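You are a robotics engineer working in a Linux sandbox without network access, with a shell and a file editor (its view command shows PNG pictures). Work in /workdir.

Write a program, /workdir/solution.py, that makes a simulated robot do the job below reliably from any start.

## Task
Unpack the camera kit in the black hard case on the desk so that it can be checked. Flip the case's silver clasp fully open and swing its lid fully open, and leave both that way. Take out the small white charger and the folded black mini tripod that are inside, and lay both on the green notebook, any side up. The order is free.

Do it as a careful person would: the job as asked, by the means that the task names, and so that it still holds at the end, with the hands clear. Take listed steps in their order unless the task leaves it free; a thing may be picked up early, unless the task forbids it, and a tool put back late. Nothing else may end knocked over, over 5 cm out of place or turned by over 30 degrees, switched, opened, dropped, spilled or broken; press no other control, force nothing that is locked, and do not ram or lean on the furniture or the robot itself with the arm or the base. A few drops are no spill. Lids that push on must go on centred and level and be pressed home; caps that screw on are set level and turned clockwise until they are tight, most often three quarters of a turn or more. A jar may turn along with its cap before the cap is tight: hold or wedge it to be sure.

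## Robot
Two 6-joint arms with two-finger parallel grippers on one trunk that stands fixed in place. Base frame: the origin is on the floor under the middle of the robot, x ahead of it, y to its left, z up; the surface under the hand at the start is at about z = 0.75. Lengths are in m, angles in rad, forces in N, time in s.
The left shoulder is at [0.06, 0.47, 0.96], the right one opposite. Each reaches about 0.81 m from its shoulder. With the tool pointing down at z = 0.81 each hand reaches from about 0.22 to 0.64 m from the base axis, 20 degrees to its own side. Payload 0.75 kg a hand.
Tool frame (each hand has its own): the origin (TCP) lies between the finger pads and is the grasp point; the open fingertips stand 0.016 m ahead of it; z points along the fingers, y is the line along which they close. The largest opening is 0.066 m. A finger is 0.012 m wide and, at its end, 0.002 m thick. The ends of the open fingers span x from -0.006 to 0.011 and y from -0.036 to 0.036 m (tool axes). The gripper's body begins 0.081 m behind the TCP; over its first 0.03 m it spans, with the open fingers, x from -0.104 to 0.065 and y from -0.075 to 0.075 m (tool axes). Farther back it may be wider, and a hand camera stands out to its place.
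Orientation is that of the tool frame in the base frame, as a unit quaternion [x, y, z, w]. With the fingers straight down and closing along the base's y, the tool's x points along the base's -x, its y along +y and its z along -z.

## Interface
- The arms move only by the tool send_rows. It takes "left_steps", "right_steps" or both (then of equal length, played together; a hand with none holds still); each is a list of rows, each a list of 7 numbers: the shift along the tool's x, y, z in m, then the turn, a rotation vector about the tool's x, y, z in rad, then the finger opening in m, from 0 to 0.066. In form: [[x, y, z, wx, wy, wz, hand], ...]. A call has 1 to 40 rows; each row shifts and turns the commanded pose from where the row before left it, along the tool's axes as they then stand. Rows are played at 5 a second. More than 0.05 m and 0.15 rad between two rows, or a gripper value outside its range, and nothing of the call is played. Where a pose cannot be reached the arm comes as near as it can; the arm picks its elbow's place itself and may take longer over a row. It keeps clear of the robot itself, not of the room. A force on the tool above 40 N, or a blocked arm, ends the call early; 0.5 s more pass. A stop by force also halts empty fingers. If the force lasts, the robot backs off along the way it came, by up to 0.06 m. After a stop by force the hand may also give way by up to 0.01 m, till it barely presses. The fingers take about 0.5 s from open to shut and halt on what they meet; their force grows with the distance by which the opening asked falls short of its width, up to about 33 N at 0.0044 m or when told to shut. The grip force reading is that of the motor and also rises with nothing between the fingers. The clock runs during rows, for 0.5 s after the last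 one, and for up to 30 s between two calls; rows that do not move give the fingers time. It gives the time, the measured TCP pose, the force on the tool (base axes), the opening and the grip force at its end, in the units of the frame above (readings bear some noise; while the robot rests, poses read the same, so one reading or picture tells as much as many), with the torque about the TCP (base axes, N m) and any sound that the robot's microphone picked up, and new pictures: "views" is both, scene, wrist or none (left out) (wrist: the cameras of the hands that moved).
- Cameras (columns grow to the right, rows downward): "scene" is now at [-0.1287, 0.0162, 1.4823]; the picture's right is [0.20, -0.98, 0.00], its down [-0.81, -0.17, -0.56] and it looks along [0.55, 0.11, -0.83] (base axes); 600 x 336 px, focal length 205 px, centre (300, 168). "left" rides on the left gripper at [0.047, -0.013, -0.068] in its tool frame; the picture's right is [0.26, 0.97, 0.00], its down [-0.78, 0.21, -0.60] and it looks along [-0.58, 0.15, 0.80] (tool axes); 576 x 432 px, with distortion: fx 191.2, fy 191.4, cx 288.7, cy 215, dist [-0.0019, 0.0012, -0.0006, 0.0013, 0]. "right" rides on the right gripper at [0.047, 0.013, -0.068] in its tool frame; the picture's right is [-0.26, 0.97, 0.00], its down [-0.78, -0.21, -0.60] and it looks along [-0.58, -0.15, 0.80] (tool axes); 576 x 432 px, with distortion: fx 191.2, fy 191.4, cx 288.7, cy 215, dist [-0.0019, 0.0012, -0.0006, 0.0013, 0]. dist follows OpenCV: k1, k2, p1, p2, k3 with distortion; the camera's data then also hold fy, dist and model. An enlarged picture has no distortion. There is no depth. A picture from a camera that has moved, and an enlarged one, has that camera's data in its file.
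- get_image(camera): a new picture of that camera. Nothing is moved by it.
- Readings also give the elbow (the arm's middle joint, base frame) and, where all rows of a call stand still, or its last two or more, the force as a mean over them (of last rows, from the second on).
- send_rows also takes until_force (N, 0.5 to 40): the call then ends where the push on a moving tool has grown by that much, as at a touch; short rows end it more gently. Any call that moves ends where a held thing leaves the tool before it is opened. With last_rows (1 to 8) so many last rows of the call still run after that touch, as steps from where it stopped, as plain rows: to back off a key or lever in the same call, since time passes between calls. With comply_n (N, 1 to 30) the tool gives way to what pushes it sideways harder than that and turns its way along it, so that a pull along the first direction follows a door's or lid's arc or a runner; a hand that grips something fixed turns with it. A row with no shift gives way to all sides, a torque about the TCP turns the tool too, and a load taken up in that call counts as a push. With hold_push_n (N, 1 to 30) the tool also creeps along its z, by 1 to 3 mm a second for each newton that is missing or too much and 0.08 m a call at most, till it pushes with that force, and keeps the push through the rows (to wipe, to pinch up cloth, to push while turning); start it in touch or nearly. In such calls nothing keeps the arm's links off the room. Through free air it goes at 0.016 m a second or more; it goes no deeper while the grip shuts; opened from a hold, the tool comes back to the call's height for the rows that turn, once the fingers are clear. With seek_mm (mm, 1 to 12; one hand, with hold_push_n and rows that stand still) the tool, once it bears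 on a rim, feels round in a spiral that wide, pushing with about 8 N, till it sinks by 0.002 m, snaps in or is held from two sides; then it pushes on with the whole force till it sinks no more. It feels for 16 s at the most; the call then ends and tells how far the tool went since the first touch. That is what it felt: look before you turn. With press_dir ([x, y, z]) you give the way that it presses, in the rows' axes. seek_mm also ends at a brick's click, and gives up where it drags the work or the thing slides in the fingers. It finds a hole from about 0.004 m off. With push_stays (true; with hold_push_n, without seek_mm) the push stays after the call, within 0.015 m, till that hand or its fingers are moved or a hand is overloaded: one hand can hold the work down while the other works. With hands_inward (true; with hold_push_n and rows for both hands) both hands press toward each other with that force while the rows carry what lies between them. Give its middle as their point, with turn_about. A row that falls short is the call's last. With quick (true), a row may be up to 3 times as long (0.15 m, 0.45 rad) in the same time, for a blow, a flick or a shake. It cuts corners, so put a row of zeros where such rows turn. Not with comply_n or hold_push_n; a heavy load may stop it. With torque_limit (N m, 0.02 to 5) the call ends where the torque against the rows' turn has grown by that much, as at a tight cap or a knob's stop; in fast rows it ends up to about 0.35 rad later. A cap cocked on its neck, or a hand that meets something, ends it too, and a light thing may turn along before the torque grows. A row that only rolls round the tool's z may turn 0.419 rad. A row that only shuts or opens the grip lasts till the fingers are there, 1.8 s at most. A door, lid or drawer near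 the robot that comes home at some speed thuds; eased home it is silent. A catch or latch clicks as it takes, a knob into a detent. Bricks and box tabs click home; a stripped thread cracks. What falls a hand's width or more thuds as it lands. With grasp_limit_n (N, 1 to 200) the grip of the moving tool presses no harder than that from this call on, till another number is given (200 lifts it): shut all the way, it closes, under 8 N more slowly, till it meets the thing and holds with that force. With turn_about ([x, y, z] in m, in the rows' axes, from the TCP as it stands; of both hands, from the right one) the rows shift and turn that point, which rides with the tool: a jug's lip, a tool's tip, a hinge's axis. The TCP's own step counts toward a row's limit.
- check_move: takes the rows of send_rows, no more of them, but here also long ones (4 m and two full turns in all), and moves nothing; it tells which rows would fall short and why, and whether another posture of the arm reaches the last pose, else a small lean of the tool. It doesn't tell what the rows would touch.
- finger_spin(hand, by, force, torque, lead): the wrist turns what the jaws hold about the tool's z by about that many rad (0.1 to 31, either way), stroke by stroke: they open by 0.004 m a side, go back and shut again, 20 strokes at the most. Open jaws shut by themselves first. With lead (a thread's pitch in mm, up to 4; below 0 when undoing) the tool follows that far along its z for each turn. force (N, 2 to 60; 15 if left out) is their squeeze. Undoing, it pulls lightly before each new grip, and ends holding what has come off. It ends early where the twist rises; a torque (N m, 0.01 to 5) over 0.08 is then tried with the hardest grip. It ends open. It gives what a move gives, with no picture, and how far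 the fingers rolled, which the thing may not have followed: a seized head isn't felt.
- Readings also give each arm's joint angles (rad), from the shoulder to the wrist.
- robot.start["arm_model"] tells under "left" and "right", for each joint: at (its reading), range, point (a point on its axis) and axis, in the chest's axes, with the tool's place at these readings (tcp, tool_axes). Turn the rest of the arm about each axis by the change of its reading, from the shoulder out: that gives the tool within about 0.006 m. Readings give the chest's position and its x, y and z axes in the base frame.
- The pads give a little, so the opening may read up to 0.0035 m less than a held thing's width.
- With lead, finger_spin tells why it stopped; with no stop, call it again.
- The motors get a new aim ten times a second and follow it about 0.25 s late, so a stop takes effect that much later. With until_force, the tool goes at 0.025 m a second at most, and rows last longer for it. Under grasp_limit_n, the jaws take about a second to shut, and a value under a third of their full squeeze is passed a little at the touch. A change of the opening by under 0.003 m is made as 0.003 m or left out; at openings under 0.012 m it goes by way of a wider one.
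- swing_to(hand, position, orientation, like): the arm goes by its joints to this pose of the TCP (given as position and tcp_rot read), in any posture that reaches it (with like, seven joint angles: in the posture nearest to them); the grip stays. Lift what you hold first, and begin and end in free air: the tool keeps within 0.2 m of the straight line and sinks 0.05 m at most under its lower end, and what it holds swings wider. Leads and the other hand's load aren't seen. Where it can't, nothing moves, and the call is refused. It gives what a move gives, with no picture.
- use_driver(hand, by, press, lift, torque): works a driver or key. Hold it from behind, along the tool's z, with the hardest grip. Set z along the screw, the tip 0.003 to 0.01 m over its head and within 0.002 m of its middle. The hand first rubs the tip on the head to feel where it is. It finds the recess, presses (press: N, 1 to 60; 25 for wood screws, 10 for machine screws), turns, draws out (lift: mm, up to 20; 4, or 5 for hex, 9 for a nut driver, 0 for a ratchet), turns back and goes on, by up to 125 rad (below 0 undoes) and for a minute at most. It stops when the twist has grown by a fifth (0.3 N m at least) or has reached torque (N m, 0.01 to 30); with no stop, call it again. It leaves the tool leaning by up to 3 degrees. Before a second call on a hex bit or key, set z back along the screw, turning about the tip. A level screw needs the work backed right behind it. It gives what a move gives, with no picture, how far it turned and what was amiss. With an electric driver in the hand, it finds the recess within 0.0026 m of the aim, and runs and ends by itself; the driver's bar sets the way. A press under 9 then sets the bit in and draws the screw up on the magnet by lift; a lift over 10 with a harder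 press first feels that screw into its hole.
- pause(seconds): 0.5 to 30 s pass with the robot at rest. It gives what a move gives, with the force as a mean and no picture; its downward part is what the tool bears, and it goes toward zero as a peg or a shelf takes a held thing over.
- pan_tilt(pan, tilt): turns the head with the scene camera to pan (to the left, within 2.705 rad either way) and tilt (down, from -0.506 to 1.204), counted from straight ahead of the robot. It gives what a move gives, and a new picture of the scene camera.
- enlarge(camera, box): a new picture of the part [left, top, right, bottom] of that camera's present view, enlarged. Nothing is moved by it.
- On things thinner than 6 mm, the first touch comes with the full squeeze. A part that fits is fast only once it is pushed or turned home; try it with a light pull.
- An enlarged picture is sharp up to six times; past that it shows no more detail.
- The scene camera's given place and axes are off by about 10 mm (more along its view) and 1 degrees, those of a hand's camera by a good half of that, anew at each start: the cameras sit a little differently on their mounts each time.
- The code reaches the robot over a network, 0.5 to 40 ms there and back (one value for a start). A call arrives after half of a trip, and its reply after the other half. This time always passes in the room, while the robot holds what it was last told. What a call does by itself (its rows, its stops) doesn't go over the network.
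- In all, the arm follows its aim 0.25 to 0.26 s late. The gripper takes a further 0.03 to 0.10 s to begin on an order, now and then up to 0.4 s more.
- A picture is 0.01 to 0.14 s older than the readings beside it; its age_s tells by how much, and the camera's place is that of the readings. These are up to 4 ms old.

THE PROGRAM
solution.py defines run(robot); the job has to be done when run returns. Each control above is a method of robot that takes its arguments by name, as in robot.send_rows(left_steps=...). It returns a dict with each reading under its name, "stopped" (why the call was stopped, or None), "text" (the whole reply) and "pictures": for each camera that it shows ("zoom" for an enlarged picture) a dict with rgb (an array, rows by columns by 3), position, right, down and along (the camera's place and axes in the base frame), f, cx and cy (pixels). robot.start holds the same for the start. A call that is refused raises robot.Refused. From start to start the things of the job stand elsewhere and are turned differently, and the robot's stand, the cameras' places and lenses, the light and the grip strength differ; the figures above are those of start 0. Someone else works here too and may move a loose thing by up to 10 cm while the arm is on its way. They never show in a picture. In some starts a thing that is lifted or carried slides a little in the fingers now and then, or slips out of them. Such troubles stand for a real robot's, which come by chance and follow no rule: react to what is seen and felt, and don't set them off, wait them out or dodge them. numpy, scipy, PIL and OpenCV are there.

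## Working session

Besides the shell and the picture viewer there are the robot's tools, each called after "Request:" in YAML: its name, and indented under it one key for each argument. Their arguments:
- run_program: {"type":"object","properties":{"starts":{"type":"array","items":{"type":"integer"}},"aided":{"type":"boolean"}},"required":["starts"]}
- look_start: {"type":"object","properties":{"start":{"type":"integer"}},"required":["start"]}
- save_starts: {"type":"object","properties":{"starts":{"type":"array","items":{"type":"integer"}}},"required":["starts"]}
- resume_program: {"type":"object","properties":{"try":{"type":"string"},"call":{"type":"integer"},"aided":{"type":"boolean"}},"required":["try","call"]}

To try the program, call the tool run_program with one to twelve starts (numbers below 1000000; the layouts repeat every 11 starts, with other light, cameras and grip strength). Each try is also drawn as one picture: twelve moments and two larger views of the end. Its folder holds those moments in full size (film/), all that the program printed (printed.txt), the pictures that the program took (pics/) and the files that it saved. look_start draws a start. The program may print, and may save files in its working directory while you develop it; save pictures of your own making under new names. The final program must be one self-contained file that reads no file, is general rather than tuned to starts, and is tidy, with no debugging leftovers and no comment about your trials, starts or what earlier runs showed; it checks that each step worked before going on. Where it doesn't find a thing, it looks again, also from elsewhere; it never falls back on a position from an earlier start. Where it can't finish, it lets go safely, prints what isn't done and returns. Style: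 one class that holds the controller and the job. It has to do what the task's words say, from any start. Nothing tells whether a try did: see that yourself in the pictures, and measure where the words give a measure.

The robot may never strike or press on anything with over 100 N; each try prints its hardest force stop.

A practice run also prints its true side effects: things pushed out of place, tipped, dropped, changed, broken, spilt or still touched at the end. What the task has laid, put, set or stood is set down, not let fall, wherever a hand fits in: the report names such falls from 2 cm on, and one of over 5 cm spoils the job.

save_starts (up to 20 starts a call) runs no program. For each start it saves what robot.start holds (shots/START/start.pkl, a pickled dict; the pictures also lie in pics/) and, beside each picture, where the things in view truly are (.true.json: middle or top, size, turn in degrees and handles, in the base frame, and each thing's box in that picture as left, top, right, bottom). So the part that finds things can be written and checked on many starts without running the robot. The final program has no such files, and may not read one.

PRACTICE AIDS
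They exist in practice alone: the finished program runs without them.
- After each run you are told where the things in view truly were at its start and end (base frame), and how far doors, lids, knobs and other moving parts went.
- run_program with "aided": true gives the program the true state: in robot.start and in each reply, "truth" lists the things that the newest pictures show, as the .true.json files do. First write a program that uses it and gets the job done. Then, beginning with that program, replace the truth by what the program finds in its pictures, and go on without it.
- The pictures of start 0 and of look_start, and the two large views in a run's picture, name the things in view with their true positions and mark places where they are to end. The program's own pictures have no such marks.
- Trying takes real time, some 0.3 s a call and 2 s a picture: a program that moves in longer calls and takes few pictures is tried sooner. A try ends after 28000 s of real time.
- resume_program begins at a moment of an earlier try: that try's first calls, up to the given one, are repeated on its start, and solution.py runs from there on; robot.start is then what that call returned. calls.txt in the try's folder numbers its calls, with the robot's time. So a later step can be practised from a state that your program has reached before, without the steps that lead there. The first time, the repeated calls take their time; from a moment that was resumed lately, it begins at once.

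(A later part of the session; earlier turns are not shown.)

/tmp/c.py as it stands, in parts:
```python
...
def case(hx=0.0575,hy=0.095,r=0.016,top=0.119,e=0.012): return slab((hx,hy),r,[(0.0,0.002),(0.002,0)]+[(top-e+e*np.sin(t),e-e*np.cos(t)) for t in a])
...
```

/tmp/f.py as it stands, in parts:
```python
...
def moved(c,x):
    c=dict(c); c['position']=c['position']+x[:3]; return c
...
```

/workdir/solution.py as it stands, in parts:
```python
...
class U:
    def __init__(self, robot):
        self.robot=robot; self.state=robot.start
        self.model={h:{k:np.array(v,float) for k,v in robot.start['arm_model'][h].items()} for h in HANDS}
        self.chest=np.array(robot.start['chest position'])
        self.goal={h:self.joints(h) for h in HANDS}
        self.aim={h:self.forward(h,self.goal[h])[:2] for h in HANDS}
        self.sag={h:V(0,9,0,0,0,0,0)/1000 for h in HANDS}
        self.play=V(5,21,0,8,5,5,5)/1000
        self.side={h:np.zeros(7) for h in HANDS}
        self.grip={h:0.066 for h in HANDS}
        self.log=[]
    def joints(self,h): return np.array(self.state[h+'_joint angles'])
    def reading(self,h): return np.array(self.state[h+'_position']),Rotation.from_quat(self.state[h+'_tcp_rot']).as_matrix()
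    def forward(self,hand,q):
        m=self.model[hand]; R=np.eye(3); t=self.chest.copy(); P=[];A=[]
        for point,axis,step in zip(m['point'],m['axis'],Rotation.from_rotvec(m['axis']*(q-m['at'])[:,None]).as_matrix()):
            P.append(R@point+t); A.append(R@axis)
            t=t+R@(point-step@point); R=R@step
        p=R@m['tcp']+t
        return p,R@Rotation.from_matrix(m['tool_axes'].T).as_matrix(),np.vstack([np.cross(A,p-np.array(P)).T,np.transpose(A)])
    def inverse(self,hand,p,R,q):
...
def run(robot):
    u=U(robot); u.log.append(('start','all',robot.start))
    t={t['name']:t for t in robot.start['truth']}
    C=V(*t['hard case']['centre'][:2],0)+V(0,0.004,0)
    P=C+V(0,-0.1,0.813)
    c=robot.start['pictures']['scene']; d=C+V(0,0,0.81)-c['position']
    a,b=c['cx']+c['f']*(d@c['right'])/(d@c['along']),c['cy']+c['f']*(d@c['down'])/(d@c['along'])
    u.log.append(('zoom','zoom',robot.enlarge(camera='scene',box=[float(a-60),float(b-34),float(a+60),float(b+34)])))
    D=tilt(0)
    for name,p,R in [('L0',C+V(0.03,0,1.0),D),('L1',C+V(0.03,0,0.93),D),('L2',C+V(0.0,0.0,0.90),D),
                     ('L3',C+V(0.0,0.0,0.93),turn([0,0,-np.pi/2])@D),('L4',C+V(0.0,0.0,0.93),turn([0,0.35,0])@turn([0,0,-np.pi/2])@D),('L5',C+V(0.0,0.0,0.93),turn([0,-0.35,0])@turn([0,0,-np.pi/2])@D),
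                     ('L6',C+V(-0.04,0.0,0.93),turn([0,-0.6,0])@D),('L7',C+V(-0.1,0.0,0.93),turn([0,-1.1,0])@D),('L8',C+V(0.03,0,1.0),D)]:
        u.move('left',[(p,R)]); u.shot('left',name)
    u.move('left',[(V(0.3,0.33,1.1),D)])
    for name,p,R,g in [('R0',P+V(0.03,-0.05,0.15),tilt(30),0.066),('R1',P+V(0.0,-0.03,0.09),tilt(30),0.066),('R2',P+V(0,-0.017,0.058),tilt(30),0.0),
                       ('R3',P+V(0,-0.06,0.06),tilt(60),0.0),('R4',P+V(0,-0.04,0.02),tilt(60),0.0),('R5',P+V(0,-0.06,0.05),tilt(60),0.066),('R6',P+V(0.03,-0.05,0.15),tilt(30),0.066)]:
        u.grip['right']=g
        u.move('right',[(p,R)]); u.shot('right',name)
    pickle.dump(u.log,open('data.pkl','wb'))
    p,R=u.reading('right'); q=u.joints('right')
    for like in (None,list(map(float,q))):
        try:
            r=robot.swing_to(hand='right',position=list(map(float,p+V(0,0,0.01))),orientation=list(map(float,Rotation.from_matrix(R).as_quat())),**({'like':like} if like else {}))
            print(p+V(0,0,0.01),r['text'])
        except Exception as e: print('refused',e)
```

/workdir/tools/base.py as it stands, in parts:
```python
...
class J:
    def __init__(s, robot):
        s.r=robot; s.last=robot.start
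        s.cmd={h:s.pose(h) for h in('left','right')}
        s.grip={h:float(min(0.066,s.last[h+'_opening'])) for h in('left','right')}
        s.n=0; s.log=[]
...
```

View /workdir/viz/m.png

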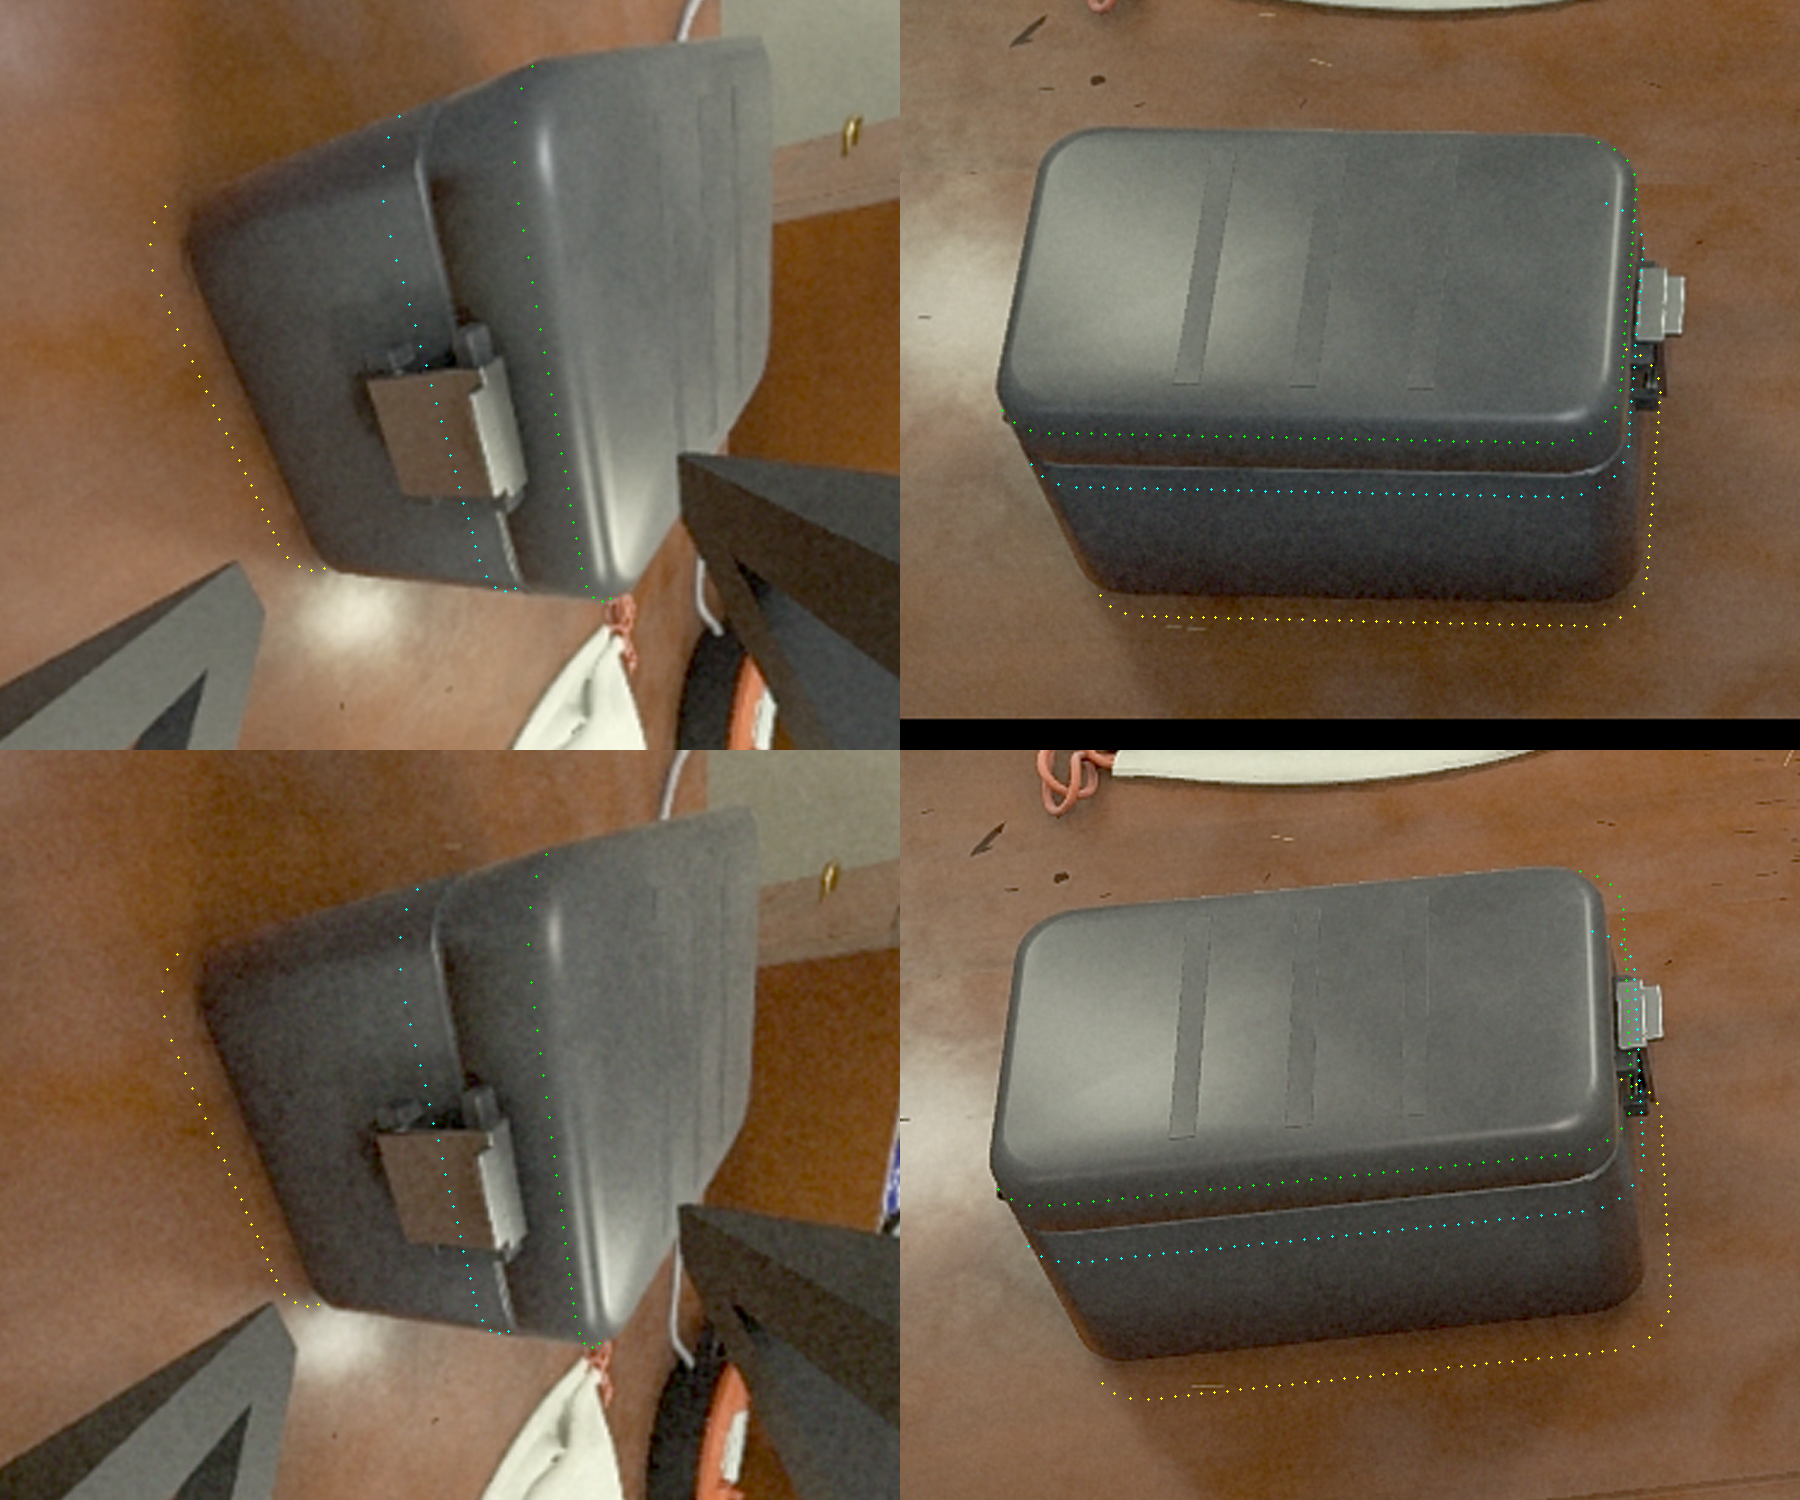

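```bash
mkdir -p /workdir/src; cd /workdir; cat > src/core.py <<'E'
"""Open the camera case and lay its charger and tripod on the green notebook."""
import cv2
import numpy as np
from scipy.ndimage import map_coordinates
from scipy.spatial.transform import Rotation

HANDS = ("left", "right")
X, Y, Z = np.eye(3)
DESK = 0.75

# The gripper, in tool axes.
WIDE = 0.066
TIP = np.array([0.0026, 0.0, 0.016])
PARK = {"left": np.array([0.27, 0.42, 1.10]), "right": np.array([0.27, -0.42, 1.10])}
# Reading minus command of each joint at rest, after a move down and up its range.
JOINT_LAG = np.array([[2, 28, 0, 6, 0, 4, 0], [-2, -8, 0, -6, 0, -2, 0]]) / 1000

# The case, in its own axes: origin under its middle, y from the clasp to the hinge.
HALF = np.array([0.0573, 0.0947])
CORNER = 0.019
RIM, TOP = 0.079, 0.105
HINGE = np.array([0.0, 0.096, RIM])
PIVOT = np.array([0.0, -0.100, 0.063])
LID_OPEN, CLASP_OPEN = 115, 100


def turn(vector):
    return Rotation.from_rotvec(vector).as_matrix()


def spin(axis, degrees):
    return turn(axis * np.radians(degrees))


def rotvec(matrix):
    return Rotation.from_matrix(matrix).as_rotvec()


def frame(along, closing):
    """Tool axes for fingers that point along one direction and close along another."""
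    return np.column_stack([np.cross(closing, along), closing, along])


DOWN = frame(-Z, Y)


class Unpacker:
    """Controller of both arms and the job of unpacking the case."""

    def __init__(self, robot):
        self.robot = robot
        self.state = robot.start
        self.chest = np.array(robot.start["chest position"])
        self.arm = {hand: {key: np.array(value, float) for key, value in robot.start["arm_model"][hand].items()}
                    for hand in HANDS}
        self.goal = {hand: self.joints(hand) for hand in HANDS}
        self.aim = {hand: self.reading(hand) for hand in HANDS}
        self.lag = {hand: JOINT_LAG.copy() for hand in HANDS}
        self.way = {hand: np.full(7, 0.5) for hand in HANDS}
        self.grip = {hand: WIDE for hand in HANDS}
        self.mount = {}
        self.shift = {hand: np.zeros(3) for hand in HANDS}
        self.twist = {hand: np.eye(3) for hand in HANDS}
        self.doubt = {hand: np.diag([0.012] * 3 + [0.045] * 3) ** 2 for hand in HANDS}
        self.sighted = {hand: self.reading(hand) for hand in HANDS}
        self.scene = None
        self.case = None
        self.lid = 0
        self.clasp = 0

    # ------------------------------------------------------------------ arms

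    def joints(self, hand):
        return np.array(self.state[hand + "_joint angles"])

    def reading(self, hand):
        return np.array(self.state[hand + "_position"]), Rotation.from_quat(self.state[hand + "_tcp_rot"]).as_matrix()

    def pose(self, hand):
        """Where the tool really is: its reading, corrected by what its camera saw."""
        place, axes = self.reading(hand)
        return place + self.shift[hand], self.twist[hand] @ axes

    def forward(self, hand, joints):
        """Tool place, tool axes and Jacobian at these joint angles."""
        arm = self.arm[hand]
        axes, origin, points, lines = np.eye(3), self.chest, [], []
        for point, axis, step in zip(arm["point"], arm["axis"], turn(arm["axis"] * (joints - arm["at"])[:, None])):
            points.append(axes @ point + origin)
            lines.append(axes @ axis)
            origin = origin + axes @ (point - step @ point)
            axes = axes @ step
        place = axes @ arm["tcp"] + origin
        jacobian = np.vstack([np.cross(lines, place - np.array(points)).T, np.transpose(lines)])
        return place, Rotation.from_matrix(axes @ arm["tool_axes"].T).as_matrix(), jacobian

    def inverse(self, hand, place, axes, joints):
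        """Joint angles near the given ones that read as this pose, or None."""
        low, high = self.arm[hand]["range"].T
        weight = np.array([1, 1, 1, 0.2, 0.2, 0.2])
        for _ in range(25):
            now, now_axes, jacobian = self.forward(hand, joints)
            miss = np.r_[place - now, rotvec(axes @ now_axes.T)] * weight
            if np.abs(miss).max() < 5e-5:
                return joints
            jacobian = jacobian * weight[:, None]
            step = jacobian.T @ np.linalg.solve(jacobian @ jacobian.T + 1e-5 * np.eye(6), miss)
            joints = np.clip(joints + step * min(1, 0.5 / np.abs(step).max()), low + 0.06 * (high > low),
                             high - 0.03 * (high > low))
        return None

    def plan(self, hand, poses, step=0.035):
        """Joint angles along straight lines through real tool poses, or None if out of reach."""
        joints, path = self.goal[hand], []
        place, axes, _ = self.forward(hand, joints)
        for to_place, to_axes in poses:
            to_place, to_axes = to_place - self.shift[hand], self.twist[hand].T @ to_axes
            swing = rotvec(to_axes @ axes.T)
            count = int(max(np.linalg.norm(to_place - place), np.linalg.norm(swing) / 3.5) / step) + 1
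            for part in np.arange(1, count + 1) / count:
                joints = self.inverse(hand, place + part * (to_place - place), turn(part * swing) @ axes, joints)
                if joints is None:
                    return None
                path.append(joints)
            place, axes = to_place, to_axes
        return path

    def drive(self, hand, path, rest=2, **options):
        """Play a joint path, leading each joint by its friction. Returns whether it ran through."""
        rows = []
        for joints in path:
            way = self.way[hand] = np.clip(self.way[hand] + (joints - self.goal[hand]) / 0.002, 0, 1)
            self.goal[hand] = joints
            place, axes, _ = self.forward(hand, joints - (1 - way) * self.lag[hand][0] - way * self.lag[hand][1])
            last, last_axes = self.aim[hand]
            swing = rotvec(last_axes.T @ axes)
            count = int(max(np.linalg.norm(place - last) / 0.048, np.linalg.norm(swing) / 0.145)) + 1
            for part in np.arange(count) / count:
                step = (last_axes @ turn(part * swing)).T @ (place - last) / count
                rows.append([*step.tolist(), *(swing / count).tolist(), self.grip[hand]])
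            self.aim[hand] = place, axes
        rows += [[0.0] * 6 + [self.grip[hand]]] * rest
        for first in range(0, len(rows), 40):
            self.state = self.robot.send_rows(**{hand + "_steps": rows[first:first + 40]}, views="none", **options)
            if self.state["stopped"] or "out of reach" in self.state["text"]:
                self.goal[hand], self.aim[hand] = self.joints(hand), self.reading(hand)
                return False
        return True

    def move(self, hand, poses, step=0.035, settle=2):
        """Go through real tool poses; in free air, settle onto the last one."""
        path = self.plan(hand, poses, step)
        if path is None:
            raise RuntimeError(f"a pose is out of the {hand} arm's reach")
        if not self.drive(hand, path):
            return False
        for left in range(settle, 0, -1):
            miss = self.joints(hand) - path[-1]
            if np.linalg.norm(self.forward(hand, path[-1])[2][:3] @ miss) < 0.0015:
                break
            off = np.abs(miss) > 0.0015
            self.lag[hand] += 0.8 * np.clip(miss, -0.012, 0.012) * off * [1 - self.way[hand], self.way[hand]]
            self.goal[hand] = np.where(off, self.joints(hand), path[-1])
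            if not self.drive(hand, path[-1:], rest=3):
                return False
        return True

    def set_grip(self, hand, opening, **options):
        self.grip[hand] = float(opening)
        self.drive(hand, [], rest=4, **options)

    def park(self, hand):
        """Lift the hand and swing it aside, out of the head camera's view of the desk."""
        place, axes = self.pose(hand)
        if place[2] < 1.03:
            self.move(hand, [(np.r_[place[:2], 0] * 0.6 + PARK[hand] * [0.4, 0.4, 0] + 1.08 * Z, axes)], settle=0)
        joints = self.inverse(hand, PARK[hand], DOWN, self.arm[hand]["at"])
        self.state = self.robot.swing_to(hand=hand, position=PARK[hand].tolist(), like=joints.tolist(),
                                         orientation=Rotation.from_matrix(DOWN).as_quat().tolist())
        self.goal[hand], self.aim[hand] = self.joints(hand), (PARK[hand], DOWN)
        self.lag[hand] = JOINT_LAG.copy()

    # ---------------------------------------------------------------- shapes

    @staticmethod
    def slab(half, corner, levels):
        """Points around a box with round corners; levels are pairs of height and inset."""
        arc = np.linspace(0, np.pi / 2, 6)
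        quarter = np.column_stack([np.cos(arc), np.sin(arc)])
        return np.array([(sx * x, sy * y, z) for z, inset in levels for sx in (1, -1) for sy in (1, -1)
                         for x, y in half - corner + (corner - inset) * quarter])

    @staticmethod
    def fingers(opening, length):
        """Corner points of the last stretch of both fingers, in tool axes."""
        tip = np.array([(x, y, 16) for x in (-2.2, 7.4) for y in (0, 1.7)]) / 1000
        root = np.array([(x, y, -19) for x in (-14.6, 14.4) for y in (3.4, 17.6)]) / 1000
        finger = np.vstack([tip, tip + (root - tip) * length / 0.035]) + Y * opening / 2
        return [finger, finger * [1, -1, 1]]

    def on_case(self, points):
        """From the case's axes to the base frame."""
        return np.asarray(points) @ turn(Z * self.case[2]).T + [*self.case[:2], DESK]

    def at_case(self, tip, axes):
        """The tool pose that puts the fingertips at a point and attitude given in the case's axes."""
        axes = turn(Z * self.case[2]) @ axes
        return self.on_case(tip) - axes @ TIP, axes

    def case_parts(self, lid, clasp):
        """Body, lid and clasp as convex point sets in the base frame, at these angles."""
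        body = self.slab(HALF, CORNER, [(0, 0.004), (0.004, 0), (RIM, 0)])
        edge = [(TOP - 0.0075 * (1 - np.sin(a)), 0.0075 * (1 - np.cos(a))) for a in np.linspace(0, np.pi / 2, 4)]
        cover = (self.slab(HALF, CORNER, [(RIM, 0)] + edge) - HINGE) @ spin(X, -lid).T + HINGE
        plate = np.array([(x, y, z) for x in (-0.013, 0.013)
                          for y, z in ((-0.004, -0.002), (0.002, -0.002), (0.004, 0.027), (-0.009, 0.027))])
        return [self.on_case(part) for part in (body, cover, plate @ spin(X, clasp).T + PIVOT)]

    # --------------------------------------------------------------- pictures

    @staticmethod
    def project(picture, points):
        offset = np.asarray(points) - picture["position"]
        depth = np.maximum(offset @ picture["along"], 0.004)
        x, y = offset @ picture["right"] / depth, offset @ picture["down"] / depth
        k1, k2, p1, p2 = picture.get("dist", np.zeros(4))[:4]
        u, v = np.clip(x, -1.6, 1.6), np.clip(y, -1.6, 1.6)
        r2 = u * u + v * v
        gain = 1 + k1 * r2 + k2 * r2 * r2
        x, y = x * gain + 2 * p1 * u * v + p2 * (r2 + 2 * u * u), y * gain + 2 * p2 * u * v + p1 * (r2 + 2 * v * v)
        return np.stack([picture["cx"] + picture["f"] * x, picture["cy"] + picture.get("fy", picture["f"]) * y], -1) - 0.5

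    @staticmethod
    def sample(image, pixels):
        return map_coordinates(image, [pixels[..., 1], pixels[..., 0]], order=1, mode="nearest")

    @staticmethod
    def colourfulness(picture):
        """Low on the black case and its silver clasp, high on the desk and on all that lies there."""
        rgb = cv2.GaussianBlur(picture["rgb"].astype(np.float32), (0, 0), 0.8)
        light = rgb.mean(2)
        level = np.percentile(light, 70) + 1
        return (np.abs(rgb[..., 0] - rgb[..., 1]) + 0.3 * np.maximum(0, light - 1.5 * level)) / level

    def free_pixels(self, picture, blockers=()):
        """Mask of the picture without its border and without what the given convex things cover."""
        free = np.zeros(picture["rgb"].shape[:2], np.uint8)
        free[1:-1, 1:-1] = 1
        for points in blockers:
            cv2.fillConvexPoly(free, cv2.convexHull(self.project(picture, points).astype(np.int32)), 0)
        return cv2.erode(free, np.ones((9, 9), np.uint8))

    def hand_view(self, hand):
        """A new picture of a hand's camera, placed by the corrected pose of the hand."""
        picture = dict(self.robot.get_image(camera=hand)["pictures"][hand])
        place, axes = self.pose(hand)
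        picture.update({key: axes @ vector for key, vector in self.mount[hand].items()})
        picture["position"] = picture["position"] + place
        fingers = self.fingers(self.state[hand + "_opening"], 0.06)
        picture["free"] = self.free_pixels(picture, [finger @ axes.T + place for finger in fingers])
        return picture

    def head_view(self, point, span):
        """An enlarged picture of the head camera, span metres high around a point."""
        height, width = self.scene["rgb"].shape[:2]
        half = np.array([width / height, 1]) * self.scene["f"] * span / 2 / np.linalg.norm(point - self.scene["position"])
        middle = np.clip(self.project(self.scene, point), half, [width, height] - half)
        picture = dict(self.robot.enlarge(camera="scene", box=np.r_[middle - half, middle + half].tolist())
                       ["pictures"]["zoom"])
        picture["free"] = self.free_pixels(picture)
        return picture

    def top_view(self, picture, xs, ys, z):
        """The picture laid onto a level plane: rows run along xs, columns along ys."""
        grid = np.stack(np.broadcast_arrays(xs[:, None], ys[None], z), -1)
        pixels = self.project(picture, grid).astype(np.float32)
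        return cv2.remap(picture["rgb"], pixels[..., 0], pixels[..., 1], cv2.INTER_LINEAR).astype(np.float32)

    def outline(self, picture, parts, only=None):
        """Points on the joint outline of convex parts, with the outward direction in the picture."""
        flat = [self.project(picture, part).astype(np.float32) for part in parts]
        hulls = [cv2.convexHull(pixels, returnPoints=False)[:, 0] for pixels in flat]
        points, normals = [], []
        for index in range(len(parts)) if only is None else only:
            ring = np.append(hulls[index], hulls[index][0])
            sides = np.diff(flat[index][ring], axis=0).astype(float)
            run = np.append(0, np.cumsum(np.linalg.norm(sides, axis=1)))
            at = np.arange(0, run[-1], max(3, run[-1] / 400))
            side = np.searchsorted(run, at, side="right") - 1
            share = ((at - run[side]) / np.diff(run)[side])[:, None]
            point = parts[index][ring[side]] * (1 - share) + parts[index][ring[side + 1]] * share
            normal = sides[side][:, ::-1] * [1, -1] / np.diff(run)[side, None]
            beyond = self.project(picture, point) + 2 * normal
            keep = self.sample(picture["free"], beyond) > 0
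            for other in set(range(len(parts))) - {index}:
                keep &= [cv2.pointPolygonTest(flat[other][hulls[other]], pixel, False) < 0 for pixel in beyond.tolist()]
            points.append(point[keep])
            normals.append(normal[keep])
        return np.vstack(points), np.vstack(normals)

    def edges(self, image, pixels, normals, reach):
        """Distance to, and height of, the steepest rise along each normal."""
        steps = np.arange(-reach - 1, reach + 1.1, 0.5)
        profile = self.sample(image, pixels[:, None] + steps[:, None] * normals[:, None])
        rise, steps = profile[:, 4:] - profile[:, :-4], steps[2:-2]
        peak = np.clip(np.argmax(rise * (1 - 0.4 * (steps / reach) ** 2), axis=1), 1, len(steps) - 2)
        before, top, after = (rise[np.arange(len(peak)), peak + k] for k in (-1, 0, 1))
        return steps[peak] + 0.25 * np.clip((before - after) / np.minimum(before - 2 * top + after, -1e-6), -2, 2), top

    def fit(self, picture, image, parts, moved, doubt, contrast=0.1, only=None):
        """Fit the outline of parts to the rises of an image.

        moved(x, points) displaces points by the unknowns x, whose covariance is doubt.
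        Returns x, its new covariance and the share of the outline that the image confirms.
        """
        root = np.linalg.cholesky(doubt)
        size = len(root)

        def linearise(z):
            placed = [np.hstack([moved(root @ (z + 0.01 * unit), part) for unit in np.eye(size + 1, size, -1)])
                      for part in parts]
            points, normals = self.outline(picture, placed, only)
            pixels = self.project(picture, points.reshape(len(points), size + 1, 3))
            return pixels[:, 0], normals, 100 * (pixels[:, 1:] - pixels[:, :1])

        best = -np.inf, np.zeros(size), doubt, 0.0
        pixels, normals, slopes = linearise(np.zeros(size))
        if len(pixels) < 20:
            return best[1:]
        few = slice(None, None, len(pixels) // 80 + 1)
        draws = 1.2 * np.random.default_rng(0).normal(size=(5000, size))
        tried = pixels[few] + np.einsum("pji,tj->tpi", slopes[few], draws)
        smooth = cv2.GaussianBlur(image, (0, 0), 2.0)
        rise = self.sample(smooth, tried + 3 * normals[few]) - self.sample(smooth, tried - 3 * normals[few])
        for z in draws[np.argsort(-np.clip(rise, -0.5 * contrast, 2 * contrast).mean(1))[:4]]:
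            for reach in (8, 6, 4, 3, 2):
                pixels, normals, slopes = linearise(z)
                if len(pixels) < 20:
                    break
                distance, height = self.edges(image, pixels, normals, reach)
                across, trust = np.einsum("pi,pji->pj", normals, slopes), np.clip(height / contrast, 0, 1)
                step = np.zeros(size)
                for _ in range(5):
                    weight = 0.25 * trust / (1 + ((distance - across @ step) / (0.3 * reach)) ** 2) ** 2
                    sureness = across.T @ (across * weight[:, None]) + np.eye(size)
                    step = np.linalg.solve(sureness, across.T @ (weight * distance) - z)
                z = z + step
            else:
                share = np.mean(trust * (np.abs(distance - across @ step) < 1.3))
                if share - 0.003 * z @ z > best[0]:
                    best = share - 0.003 * z @ z, root @ z, root @ np.linalg.inv(sureness) @ root.T, share
        return best[1:]

    def support(self, picture, image, parts, only):
        """The share of some parts' outline that lies on an edge in the picture."""
        points, normals = self.outline(picture, parts, only)
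        if len(points) < 8:
            return 0.0
        distance, height = self.edges(image, self.project(picture, points), normals, 4)
        return float(np.mean(np.clip(height / 0.1, 0, 1) * np.exp(-(distance / 2.5) ** 2)))

    # ---------------------------------------------------------------- finding

    def calibrate(self, hand):
        """Find how the camera sits on its hand from where it sees the open fingers."""
        picture = dict(self.robot.get_image(camera=hand)["pictures"][hand])
        place, axes = self.reading(hand)
        mount = {key: axes.T @ picture[key] for key in ("right", "down", "along")}
        mount["position"] = axes.T @ (picture["position"] - place)
        picture.update(mount)
        opening = self.state[hand + "_opening"]
        roots = [np.vstack([finger[4:], longer[4:]])
                 for finger, longer in zip(self.fingers(opening, 0.028), self.fingers(opening, 0.05))]
        picture["free"] = self.free_pixels(picture, roots)
        rgb = picture["rgb"].astype(np.float32)
        image = cv2.GaussianBlur(np.log(12 + rgb.max(2) + np.abs(rgb[..., 0] - rgb[..., 1])), (0, 0), 0.8)
        offset, _, share = self.fit(picture, image, self.fingers(opening, 0.04), lambda x, points: points - x,
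                                    np.eye(3) * 0.0045 ** 2, contrast=0.3)
        mount["position"] = mount["position"] + offset
        self.mount[hand] = mount
        return share > 0.6

    def aim_head(self, pan):
        self.state = self.robot.pan_tilt(pan=pan, tilt=0.95)
        self.scene = self.state["pictures"]["scene"]

    def search_case(self):
        """Look for a colourless dark patch of the case's size with coloured desk around it."""
        self.scene = self.robot.get_image(camera="scene")["pictures"]["scene"]
        xs, ys = np.arange(0.08, 0.8, 0.005), np.arange(-0.5, 0.7, 0.005)
        rgb = self.top_view(self.scene, xs, ys, DESK + TOP / 2)
        light = rgb.mean(2)
        plain = (np.abs(rgb[..., 0] - rgb[..., 1]) < 0.25 * light + 3) & (light > 0) & (light < 2 * np.median(light))
        inner, ring, outer = (cv2.boxFilter(plain.astype(np.float32), -1, (n, n), normalize=False) for n in (31, 41, 49))
        score = inner / 31 ** 2 - (outer - ring) / (49 ** 2 - 41 ** 2)
        row, column = np.unravel_index(score.argmax(), score.shape)
        self.case = np.array([xs[row], ys[column], 0.0])
        return score.max() > 0.4

    def track_case(self, spread):
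        """Refine the case's place from an enlarged head picture; returns the confirmed share."""
        for span, doubt in ((0.45, [spread, spread, 12 * spread, 0.012]), (0.3, [0.003, 0.003, 0.03, 0.015])):
            middle = self.on_case([0, 0.03 * (self.lid > 0), 0.06])
            picture = self.head_view(middle, span + 0.1 * (self.lid > 0))
            ray = (middle - picture["position"]) / np.linalg.norm(middle - picture["position"])
            foot = self.on_case([0, 0, 0])
            x, _, share = self.fit(picture, self.colourfulness(picture), self.case_parts(self.lid, self.clasp),
                                   lambda x, points: (points - foot) @ turn(Z * x[2]).T + foot + x[3] * ray + [*x[:2], 0],
                                   np.diag(doubt) ** 2, only=(0, 1))
            if share < 0.35:
                break
            self.case = self.case + x[:3]
        return share

    def find_case(self):
        """Find the case near where it was, else anywhere on the desk, turning the head if need be."""
        if self.case is not None and self.track_case(0.008) > 0.5:
            return
        for pan in (None, 0.35, -0.35):
            if pan is not None:
                self.aim_head(pan)
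            if self.search_case() and self.track_case(0.02) > 0.5:
                return
        raise RuntimeError("the case is not to be seen")

    def register(self, hand, slid=0.001):
        """Correct the hand's pose by its camera's view of the case. Returns the picture, or None."""
        picture = self.hand_view(hand)
        place, axes = self.pose(hand)
        before, before_axes = self.sighted[hand]
        change = np.linalg.norm(rotvec(axes @ before_axes.T)) + np.linalg.norm(place - before)
        drift = min(change, 0.7) * np.array([0.009] * 3 + [0.06] * 3) + [slid, slid, 0.001, 0.005, 0.005, 5 * slid]
        x, doubt, share = self.fit(picture, self.colourfulness(picture), self.case_parts(self.lid, self.clasp),
                                   lambda x, points: (points - place - x[:3]) @ turn(x[3:]) + place,
                                   self.doubt[hand] + np.diag(drift ** 2), only=(0, 1))
        if share < 0.45:
            return None
        self.shift[hand], self.twist[hand] = self.shift[hand] + x[:3], turn(x[3:]) @ self.twist[hand]
        self.doubt[hand], self.sighted[hand] = doubt, self.pose(hand)
        picture.update({key: turn(x[3:]) @ picture[key] for key in ("right", "down", "along")})
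        picture["position"] = place + x[:3] + turn(x[3:]) @ (picture["position"] - place)
        return picture

    def sight(self, hand, tip, axes, slid=0.001):
        """Bring the fingertips to a viewpoint by the case and register there."""
        self.move(hand, [self.at_case(tip, axes)], settle=1)
        return self.register(hand, slid)

    def clasp_angle(self, picture):
        image = self.colourfulness(picture)
        angles = np.arange(0, CLASP_OPEN + 1, 5)
        return angles[np.argmax([self.support(picture, image, self.case_parts(self.lid, a), [2]) for a in angles])]

    # ---------------------------------------------------------- clasp and lid

    def flip_clasp(self, depth):
        """Press the fingertips on the clasp's top and draw it outward until it snaps free."""
        axes = spin(X, 30) @ DOWN
        top = PIVOT + [0, -0.0065, 0.028]
        self.move("right", [self.at_case(top + [0, 0, 0.012], axes)])
        strokes = [[0, 0, -depth], [0, -0.008, -depth - 0.004], [0, -0.018, -depth - 0.008]]
        self.move("right", [self.at_case(top + stroke, axes) for stroke in strokes], step=0.003, settle=0)
        self.move("right", [self.at_case(top + [0, -0.02, 0.02], axes)], step=0.01, settle=0)

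    def fold_clasp(self, depth):
        """Push the freed clasp down to its stop."""
        axes = spin(X, 30) @ DOWN
        self.move("right", [self.at_case(PIVOT + [0, -0.013, 0.04], axes)])
        strokes = [[0, -0.016, 0.015], [0, -0.018, -depth]]
        self.move("right", [self.at_case(PIVOT + stroke, axes) for stroke in strokes], step=0.004, settle=0)
        self.move("right", [self.at_case(PIVOT + [0, -0.018, 0.04], axes)], step=0.01, settle=0)

    def view_clasp(self):
        """Look at the clasp from above with the right hand; returns its angle."""
        axes = spin(X, 30) @ DOWN
        for _ in range(3):
            picture = self.sight("right", PIVOT + [0.01, -0.02, 0.085], axes, slid=0.008)
            if picture is not None:
                self.clasp = self.clasp_angle(picture)
                return self.clasp
            self.park("right")
            self.find_case()
        raise RuntimeError("the right hand does not see the case")

    def open_clasp(self):
        self.set_grip("right", 0)
        self.move("right", [self.at_case(PIVOT + [0, -0.06, 0.17], spin(X, 30) @ DOWN)], settle=0)
        self.find_case()
        self.view_clasp()
        self.flip_clasp(0.009)
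        self.view_clasp()
        self.fold_clasp(0.008)
        self.view_clasp()

    def lift_lid(self, angle):
        """Put the right fingertips under the lid's lip and raise it along its arc."""
        axes = spin(X, 60) @ DOWN
        under = np.array([0, -HALF[1], RIM - 0.004])
        self.sight("right", under + [0.01, -0.03, 0.07], axes)
        self.sight("right", under + [0, -0.03, 0.008], axes)
        self.move("right", [self.at_case(under + [0, -0.014, 0.001], axes)])
        self.move("right", [self.at_case(under + [0, 0.001, 0], axes)], step=0.004, settle=0)
        arc = [self.at_case(HINGE + spin(X, -a) @ (under - HINGE + Y * (0.001 + 0.004 * a / angle)), axes)
               for a in np.linspace(0, angle, 12)]
        self.move("right", arc, step=0.008, settle=0)

    def fork(self, angle, depth):
        """The left hand's pose with the lid's near side between its open fingers."""
        lid = spin(X, -angle)
        along = lid @ spin(Z, 35) @ X
        return self.at_case(HINGE + lid @ [-HALF[0], -0.14, (TOP - RIM) / 2] + depth * along, frame(along, lid @ Z))

    def open_lid(self):
        self.sight("left", [0.0, 0, 0.17], DOWN)
        place, axes = self.fork(32, -0.05)
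        self.move("left", [(place + [0, 0.06, 0.13], axes)], settle=0)
        self.lift_lid(33)
        self.move("left", [self.fork(32, -0.05)])
        self.register("right")
        self.move("left", [self.fork(32, 0.035)], step=0.012, settle=0)
        self.move("left", [self.fork(a, 0.035) for a in (38, 44, 50)], step=0.01, settle=0)
        place, axes = self.pose("right")
        self.move("right", [(place + [0, -0.08, 0], axes)], settle=0)
        self.park("right")
        self.move("left", [self.fork(a, 0.035) for a in range(54, 125, 5)], step=0.008, settle=0)
        self.move("left", [self.fork(116, 0.035), self.fork(116, -0.05)], step=0.012, settle=0)
        self.lid = LID_OPEN

    def work(self):
        for hand in HANDS:
            self.park(hand)
            self.calibrate(hand)
        self.aim_head(0.0)
        self.find_case()
        self.open_clasp()
        self.open_lid()


def run(robot):
    Unpacker(robot).work()
E
python - <<'E'
s=open('/workdir/src/core.py').read()
s=s.replace("flat = [self.project(picture, part).astype(np.float32) for part in parts]","flat = [self.project(picture, part[:, :3]).astype(np.float32) for part in parts]")
s=s.replace("beyond = self.project(picture, point) + 2 * normal","beyond = self.project(picture, point[:, :3]) + 2 * normal")
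open('/workdir/src/core.py','w').write(s)
E
cat > src/dev.py <<'E'


import pickle, sys
np.set_printoptions(suppress=True, linewidth=200, precision=1)


class Dev(Unpacker):
    n = 0
    keep = []

    def truth(self, r):
        t = {t['name']: t for t in r.get('truth', [])}
        return t

    def tell(self, what):
        r = self.robot.enlarge(camera='scene', box=[200, 100, 400, 212])
        t = self.truth(r)
        print('##', what, 't', self.state['time'], [(k, v.get('now'), v['centre'], v.get('yaw')) for k, v in t.items() if 'case' in k or 'char' in k or 'mini' in k])

    def draw(self, picture, parts, name, only=None, image=None):
        im = (255 * (picture['rgb'] / 255) ** 0.7).astype(np.uint8)
        pts, nor = self.outline(picture, parts, only)
        for u, v in self.project(picture, pts):
            cv2.circle(im, (int(round(u)), int(round(v))), 0, (0, 255, 255), -1)
        Dev.n += 1
        cv2.putText(im, name, (4, 28), 0, 0.5, (255, 255, 0))
        cv2.imwrite(f'v{Dev.n:03d}.jpg', im[..., ::-1])

    def fit(self, picture, image, parts, moved, doubt, contrast=0.1, only=None):
        x, d, share = super().fit(picture, image, parts, moved, doubt, contrast, only)
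        who = sys._getframe(1).f_code.co_name
        print(f'  v{Dev.n+1:03d}', who, 'x', x * 1000, 'sd', np.sqrt(np.diag(d)) * 1000, 'share %.2f' % share)
        self.draw(picture, [moved(x, p) for p in parts], f'{Dev.n+1} {who} {share:.2f}')
        return x, d, share

    def register(self, hand, slid=0.001):
        p = super().register(hand, slid)
        print('   ', hand, 'shift', self.shift[hand] * 1000, 'twist', np.degrees(rotvec(self.twist[hand])))
        self.keep.append((hand, p, self.case.copy(), self.lid, self.clasp, self.pose(hand)))
        return p

    def clasp_angle(self, picture):
        image = self.colourfulness(picture)
        print('   clasp', [int(100 * self.support(picture, image, self.case_parts(self.lid, a), [2])) for a in range(0, 101, 5)])
        a = super().clasp_angle(picture)
        self.tell(f'clasp seen {a}')
        return a

    def move(self, hand, poses, step=0.035, settle=2):
        ok = super().move(hand, poses, step, settle)
        p, R = self.pose(hand)
        s = [l for l in self.state['text'].split('\n') if 'sound' in l or 'hear' in l]
        print('  ', sys._getframe(1).f_code.co_name, hand, 'err', (p - poses[-1][0]) * 1000, 'F', self.state[hand + '_force'], 'q5 %.2f' % self.joints(hand)[5], '' if ok else self.state['text'][:200], s or '')
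        return ok

    def lift_lid(self, angle):
        super().lift_lid(angle)
        self.tell('lifted')

    def work(self):
        try:
            super().work()
            self.tell('open')
            self.park('left')
            self.find_case()
            print('case', self.case * 1000)
            for tip, axes in (([0.02, 0, 0.20], DOWN), ([0.03, -0.01, 0.12], DOWN), ([0, -0.05, 0.12], spin(Z, -90) @ DOWN)):
                self.sight('left', np.array(tip), axes)
            r = self.robot.get_image(camera='left')
            self.keep.append(('truth', r.get('truth')))
            for t in r.get('truth', []):
                if 'char' in t['name'] or 'tripod' in t['name']: print(t)
            self.park('left')
        finally:
            pickle.dump(self.keep, open('data.pkl', 'wb'))


def run(robot):
    Dev(robot).work()
E
cat src/core.py src/dev.py > solution.py; python -c "import solution"
```

```text
(no output)
```

Request:
run_program:
  starts: [1]
  aided: true

```text
start 1: the program crashed; ended at 80 s after 58 calls; force stops 0; side effects: hard case lid is still touched; picture: runs/011_start1/film.png
truly, at the start (base frame, m): hard case clasp middle [0.36, 0.047, 0.826], turned to 0.0 degrees (shut 0.0, open 100.0); hard case lid middle [0.36, 0.149, 0.849], turned to -0.0 degrees (shut 0.0, open 115.0); notebook middle [0.326, -0.221, 0.756], turned 159.0 degrees; hard case middle [0.36, 0.146, 0.789], turned 0.0 degrees
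truly, at the end (base frame, m): hard case clasp middle [0.362, 0.052, 0.809], turned to 93.6 degrees (shut 0.0, open 100.0); hard case lid middle [0.361, 0.198, 0.906], turned to 39.3 degrees (shut 0.0, open 115.0); notebook middle [0.326, -0.221, 0.756], turned 159.0 degrees; folded mini tripod middle [0.396, 0.11, 0.766], turned -90.0 degrees; hard case middle [0.362, 0.161, 0.789], turned 0.0 degrees; left drawstring middle [0.6, 0.175, 0.757]; right drawstring middle [0.604, 0.1, 0.757]; left drawstring knot middle [0.637, 0.284, 0.754], turned 11.0 degrees; right drawstring knot middle [0.625, -0.019, 0.755], turned -82.0 degrees; cable drawer middle [0.412, -0.087, 0.644], slid to 0.0 (shut 0.0, open 0.312)
truly, parts that move: hard case clasp turns from 0 (shut) to 100 (open) degrees: 0 at the start, 0 to 93.6 on the way, 93.6 at the end; hard case lid turns from 0 (shut) to 115 (open) degrees: -0 at the start, -0 to 39.3 on the way, 39.3 at the end; cable drawer slides from 0 (shut) to 312 (open) mm: 0 at the start, 0 to 0 on the way, 0 at the end; pencil drawer slides from 0 (shut) to 312 (open) mm: 0 at the start, 0 to 0 on the way, 0 at the end; front tripod leg turns from 0 (shut) to 55 (open) degrees: -0 at the start, -0 to -0 on the way, -0 at the end; rear tripod leg turns from 0 (shut) to 55 (open) degrees: -0 at the start, -0 to -0 on the way, -0 at the end; lower tripod leg turns from 0 (shut) to 55 (open) degrees: -0 at the start, -0 to -0 on the way, -0 at the end
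] share 0.95
    left shift [-12.4  11.1  -2. ] twist [ 1.2  3.1 -1.1]
   open_lid left err [-2.  -0.8 -3. ] F [1.6, -3.2, 4.3] q5 1.88  
   sight right err [-0.2 -0.1 -0.9] F [10.6, 9.7, -7.8] q5 0.61  
  v011 register x [ -0.1   5.5   0.5  -5.2   0.5 -15.4] sd [ 0.9  1.7  2.2 12.   9.1  4.3] share 0.74
    right shift [-15.5  -1.   -4.4] twist [ 1.  -0.3  0.6]
   sight right err [ 0.6 -0.   0.1] F [-10.5, -11.3, 4.8] q5 0.63  
  v012 register x [ -0.7   2.4   2.8 -12.2  -2.3  -4.4] sd [0.5 0.5 1.2 6.1 5.6 5.5] share 0.72
    right shift [-16.2   1.4  -1.6] twist [ 0.3 -0.4  0.3]
   lift_lid right err [1.  0.2 0.3] F [11.1, 11.2, -10.1] q5 0.62  
   lift_lid right err [ 1.7 -0.5 -0.4] F [-10.8, -12.7, 6.5] q5 0.60  
   lift_lid right err [ 1.4  0.4 -3.3] F [-0.9, -1.2, -9.1] q5 0.57  
## lifted t 63.5 [('hard case clasp', 93.3, [0.362, 0.052, 0.809], None), ('hard case lid', 29.1, [0.362, 0.186, 0.893], None), ('folded mini tripod', None, [0.396, 0.11, 0.766], -90.0), ('hard case', None, [0.362, 0.161, 0.789], 0.0)]
   open_lid left err [-1.   2.4 -3.7] F [-1.0, -15.0, -5.2] q5 1.78  
  v013 register x [-1.4 -1.   0.1 -6.2  5.5 -0.6] sd [ 1.1  1.7  2.1 10.1 11.1  4.9] share 0.32
    right shift [-16.2   1.4  -1.6] twist [ 0.3 -0.4  0.3]
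   open_lid left err [-1.1  4.5 -4.7] F [1.8, -13.9, -7.0] q5 1.61  
   open_lid left err [-0.7  1.2 -3.5] F [1.8, -14.3, -5.8] q5 1.43  
   open_lid right err [2.6 3.4 4.8] F [12.2, 14.9, -4.5] q5 0.66  
   park right err [-2.4  0.1  5.8] F [12.2, 9.0, 1.0] q5 1.02  
Traceback (most recent call last):
  File "solution.py", line 619, in run
    Dev(robot).work()
    ~~~~~~~~~~~~~~~^^
  File "solution.py", line 602, in work
    super().work()
    ~~~~~~~~~~~~^^
  File "solution.py", line 536, in work
    self.open_lid()
    ~~~~~~~~~~~~~^^
  File "solution.py", line 525, in open_lid
    self.move("left", [self.fork(a, 0.035) for a in range(54, 125, 5)], step=0.008, settle=0)
    ~~~~~~~~~^^^^^^^^^^^^^^^^^^^^^^^^^^^^^^^^^^^^^^^^^^^^^^^^^^^^^^^^^^^^^^^^^^^^^^^^^^^^^^^^
  File "solution.py", line 590, in move
    ok = super().move(hand, poses, step, settle)
  File "solution.py", line 154, in move
    raise RuntimeError(f"a pose is out of the {hand} arm's reach")
RuntimeError: a pose is out of the left arm's reach
```

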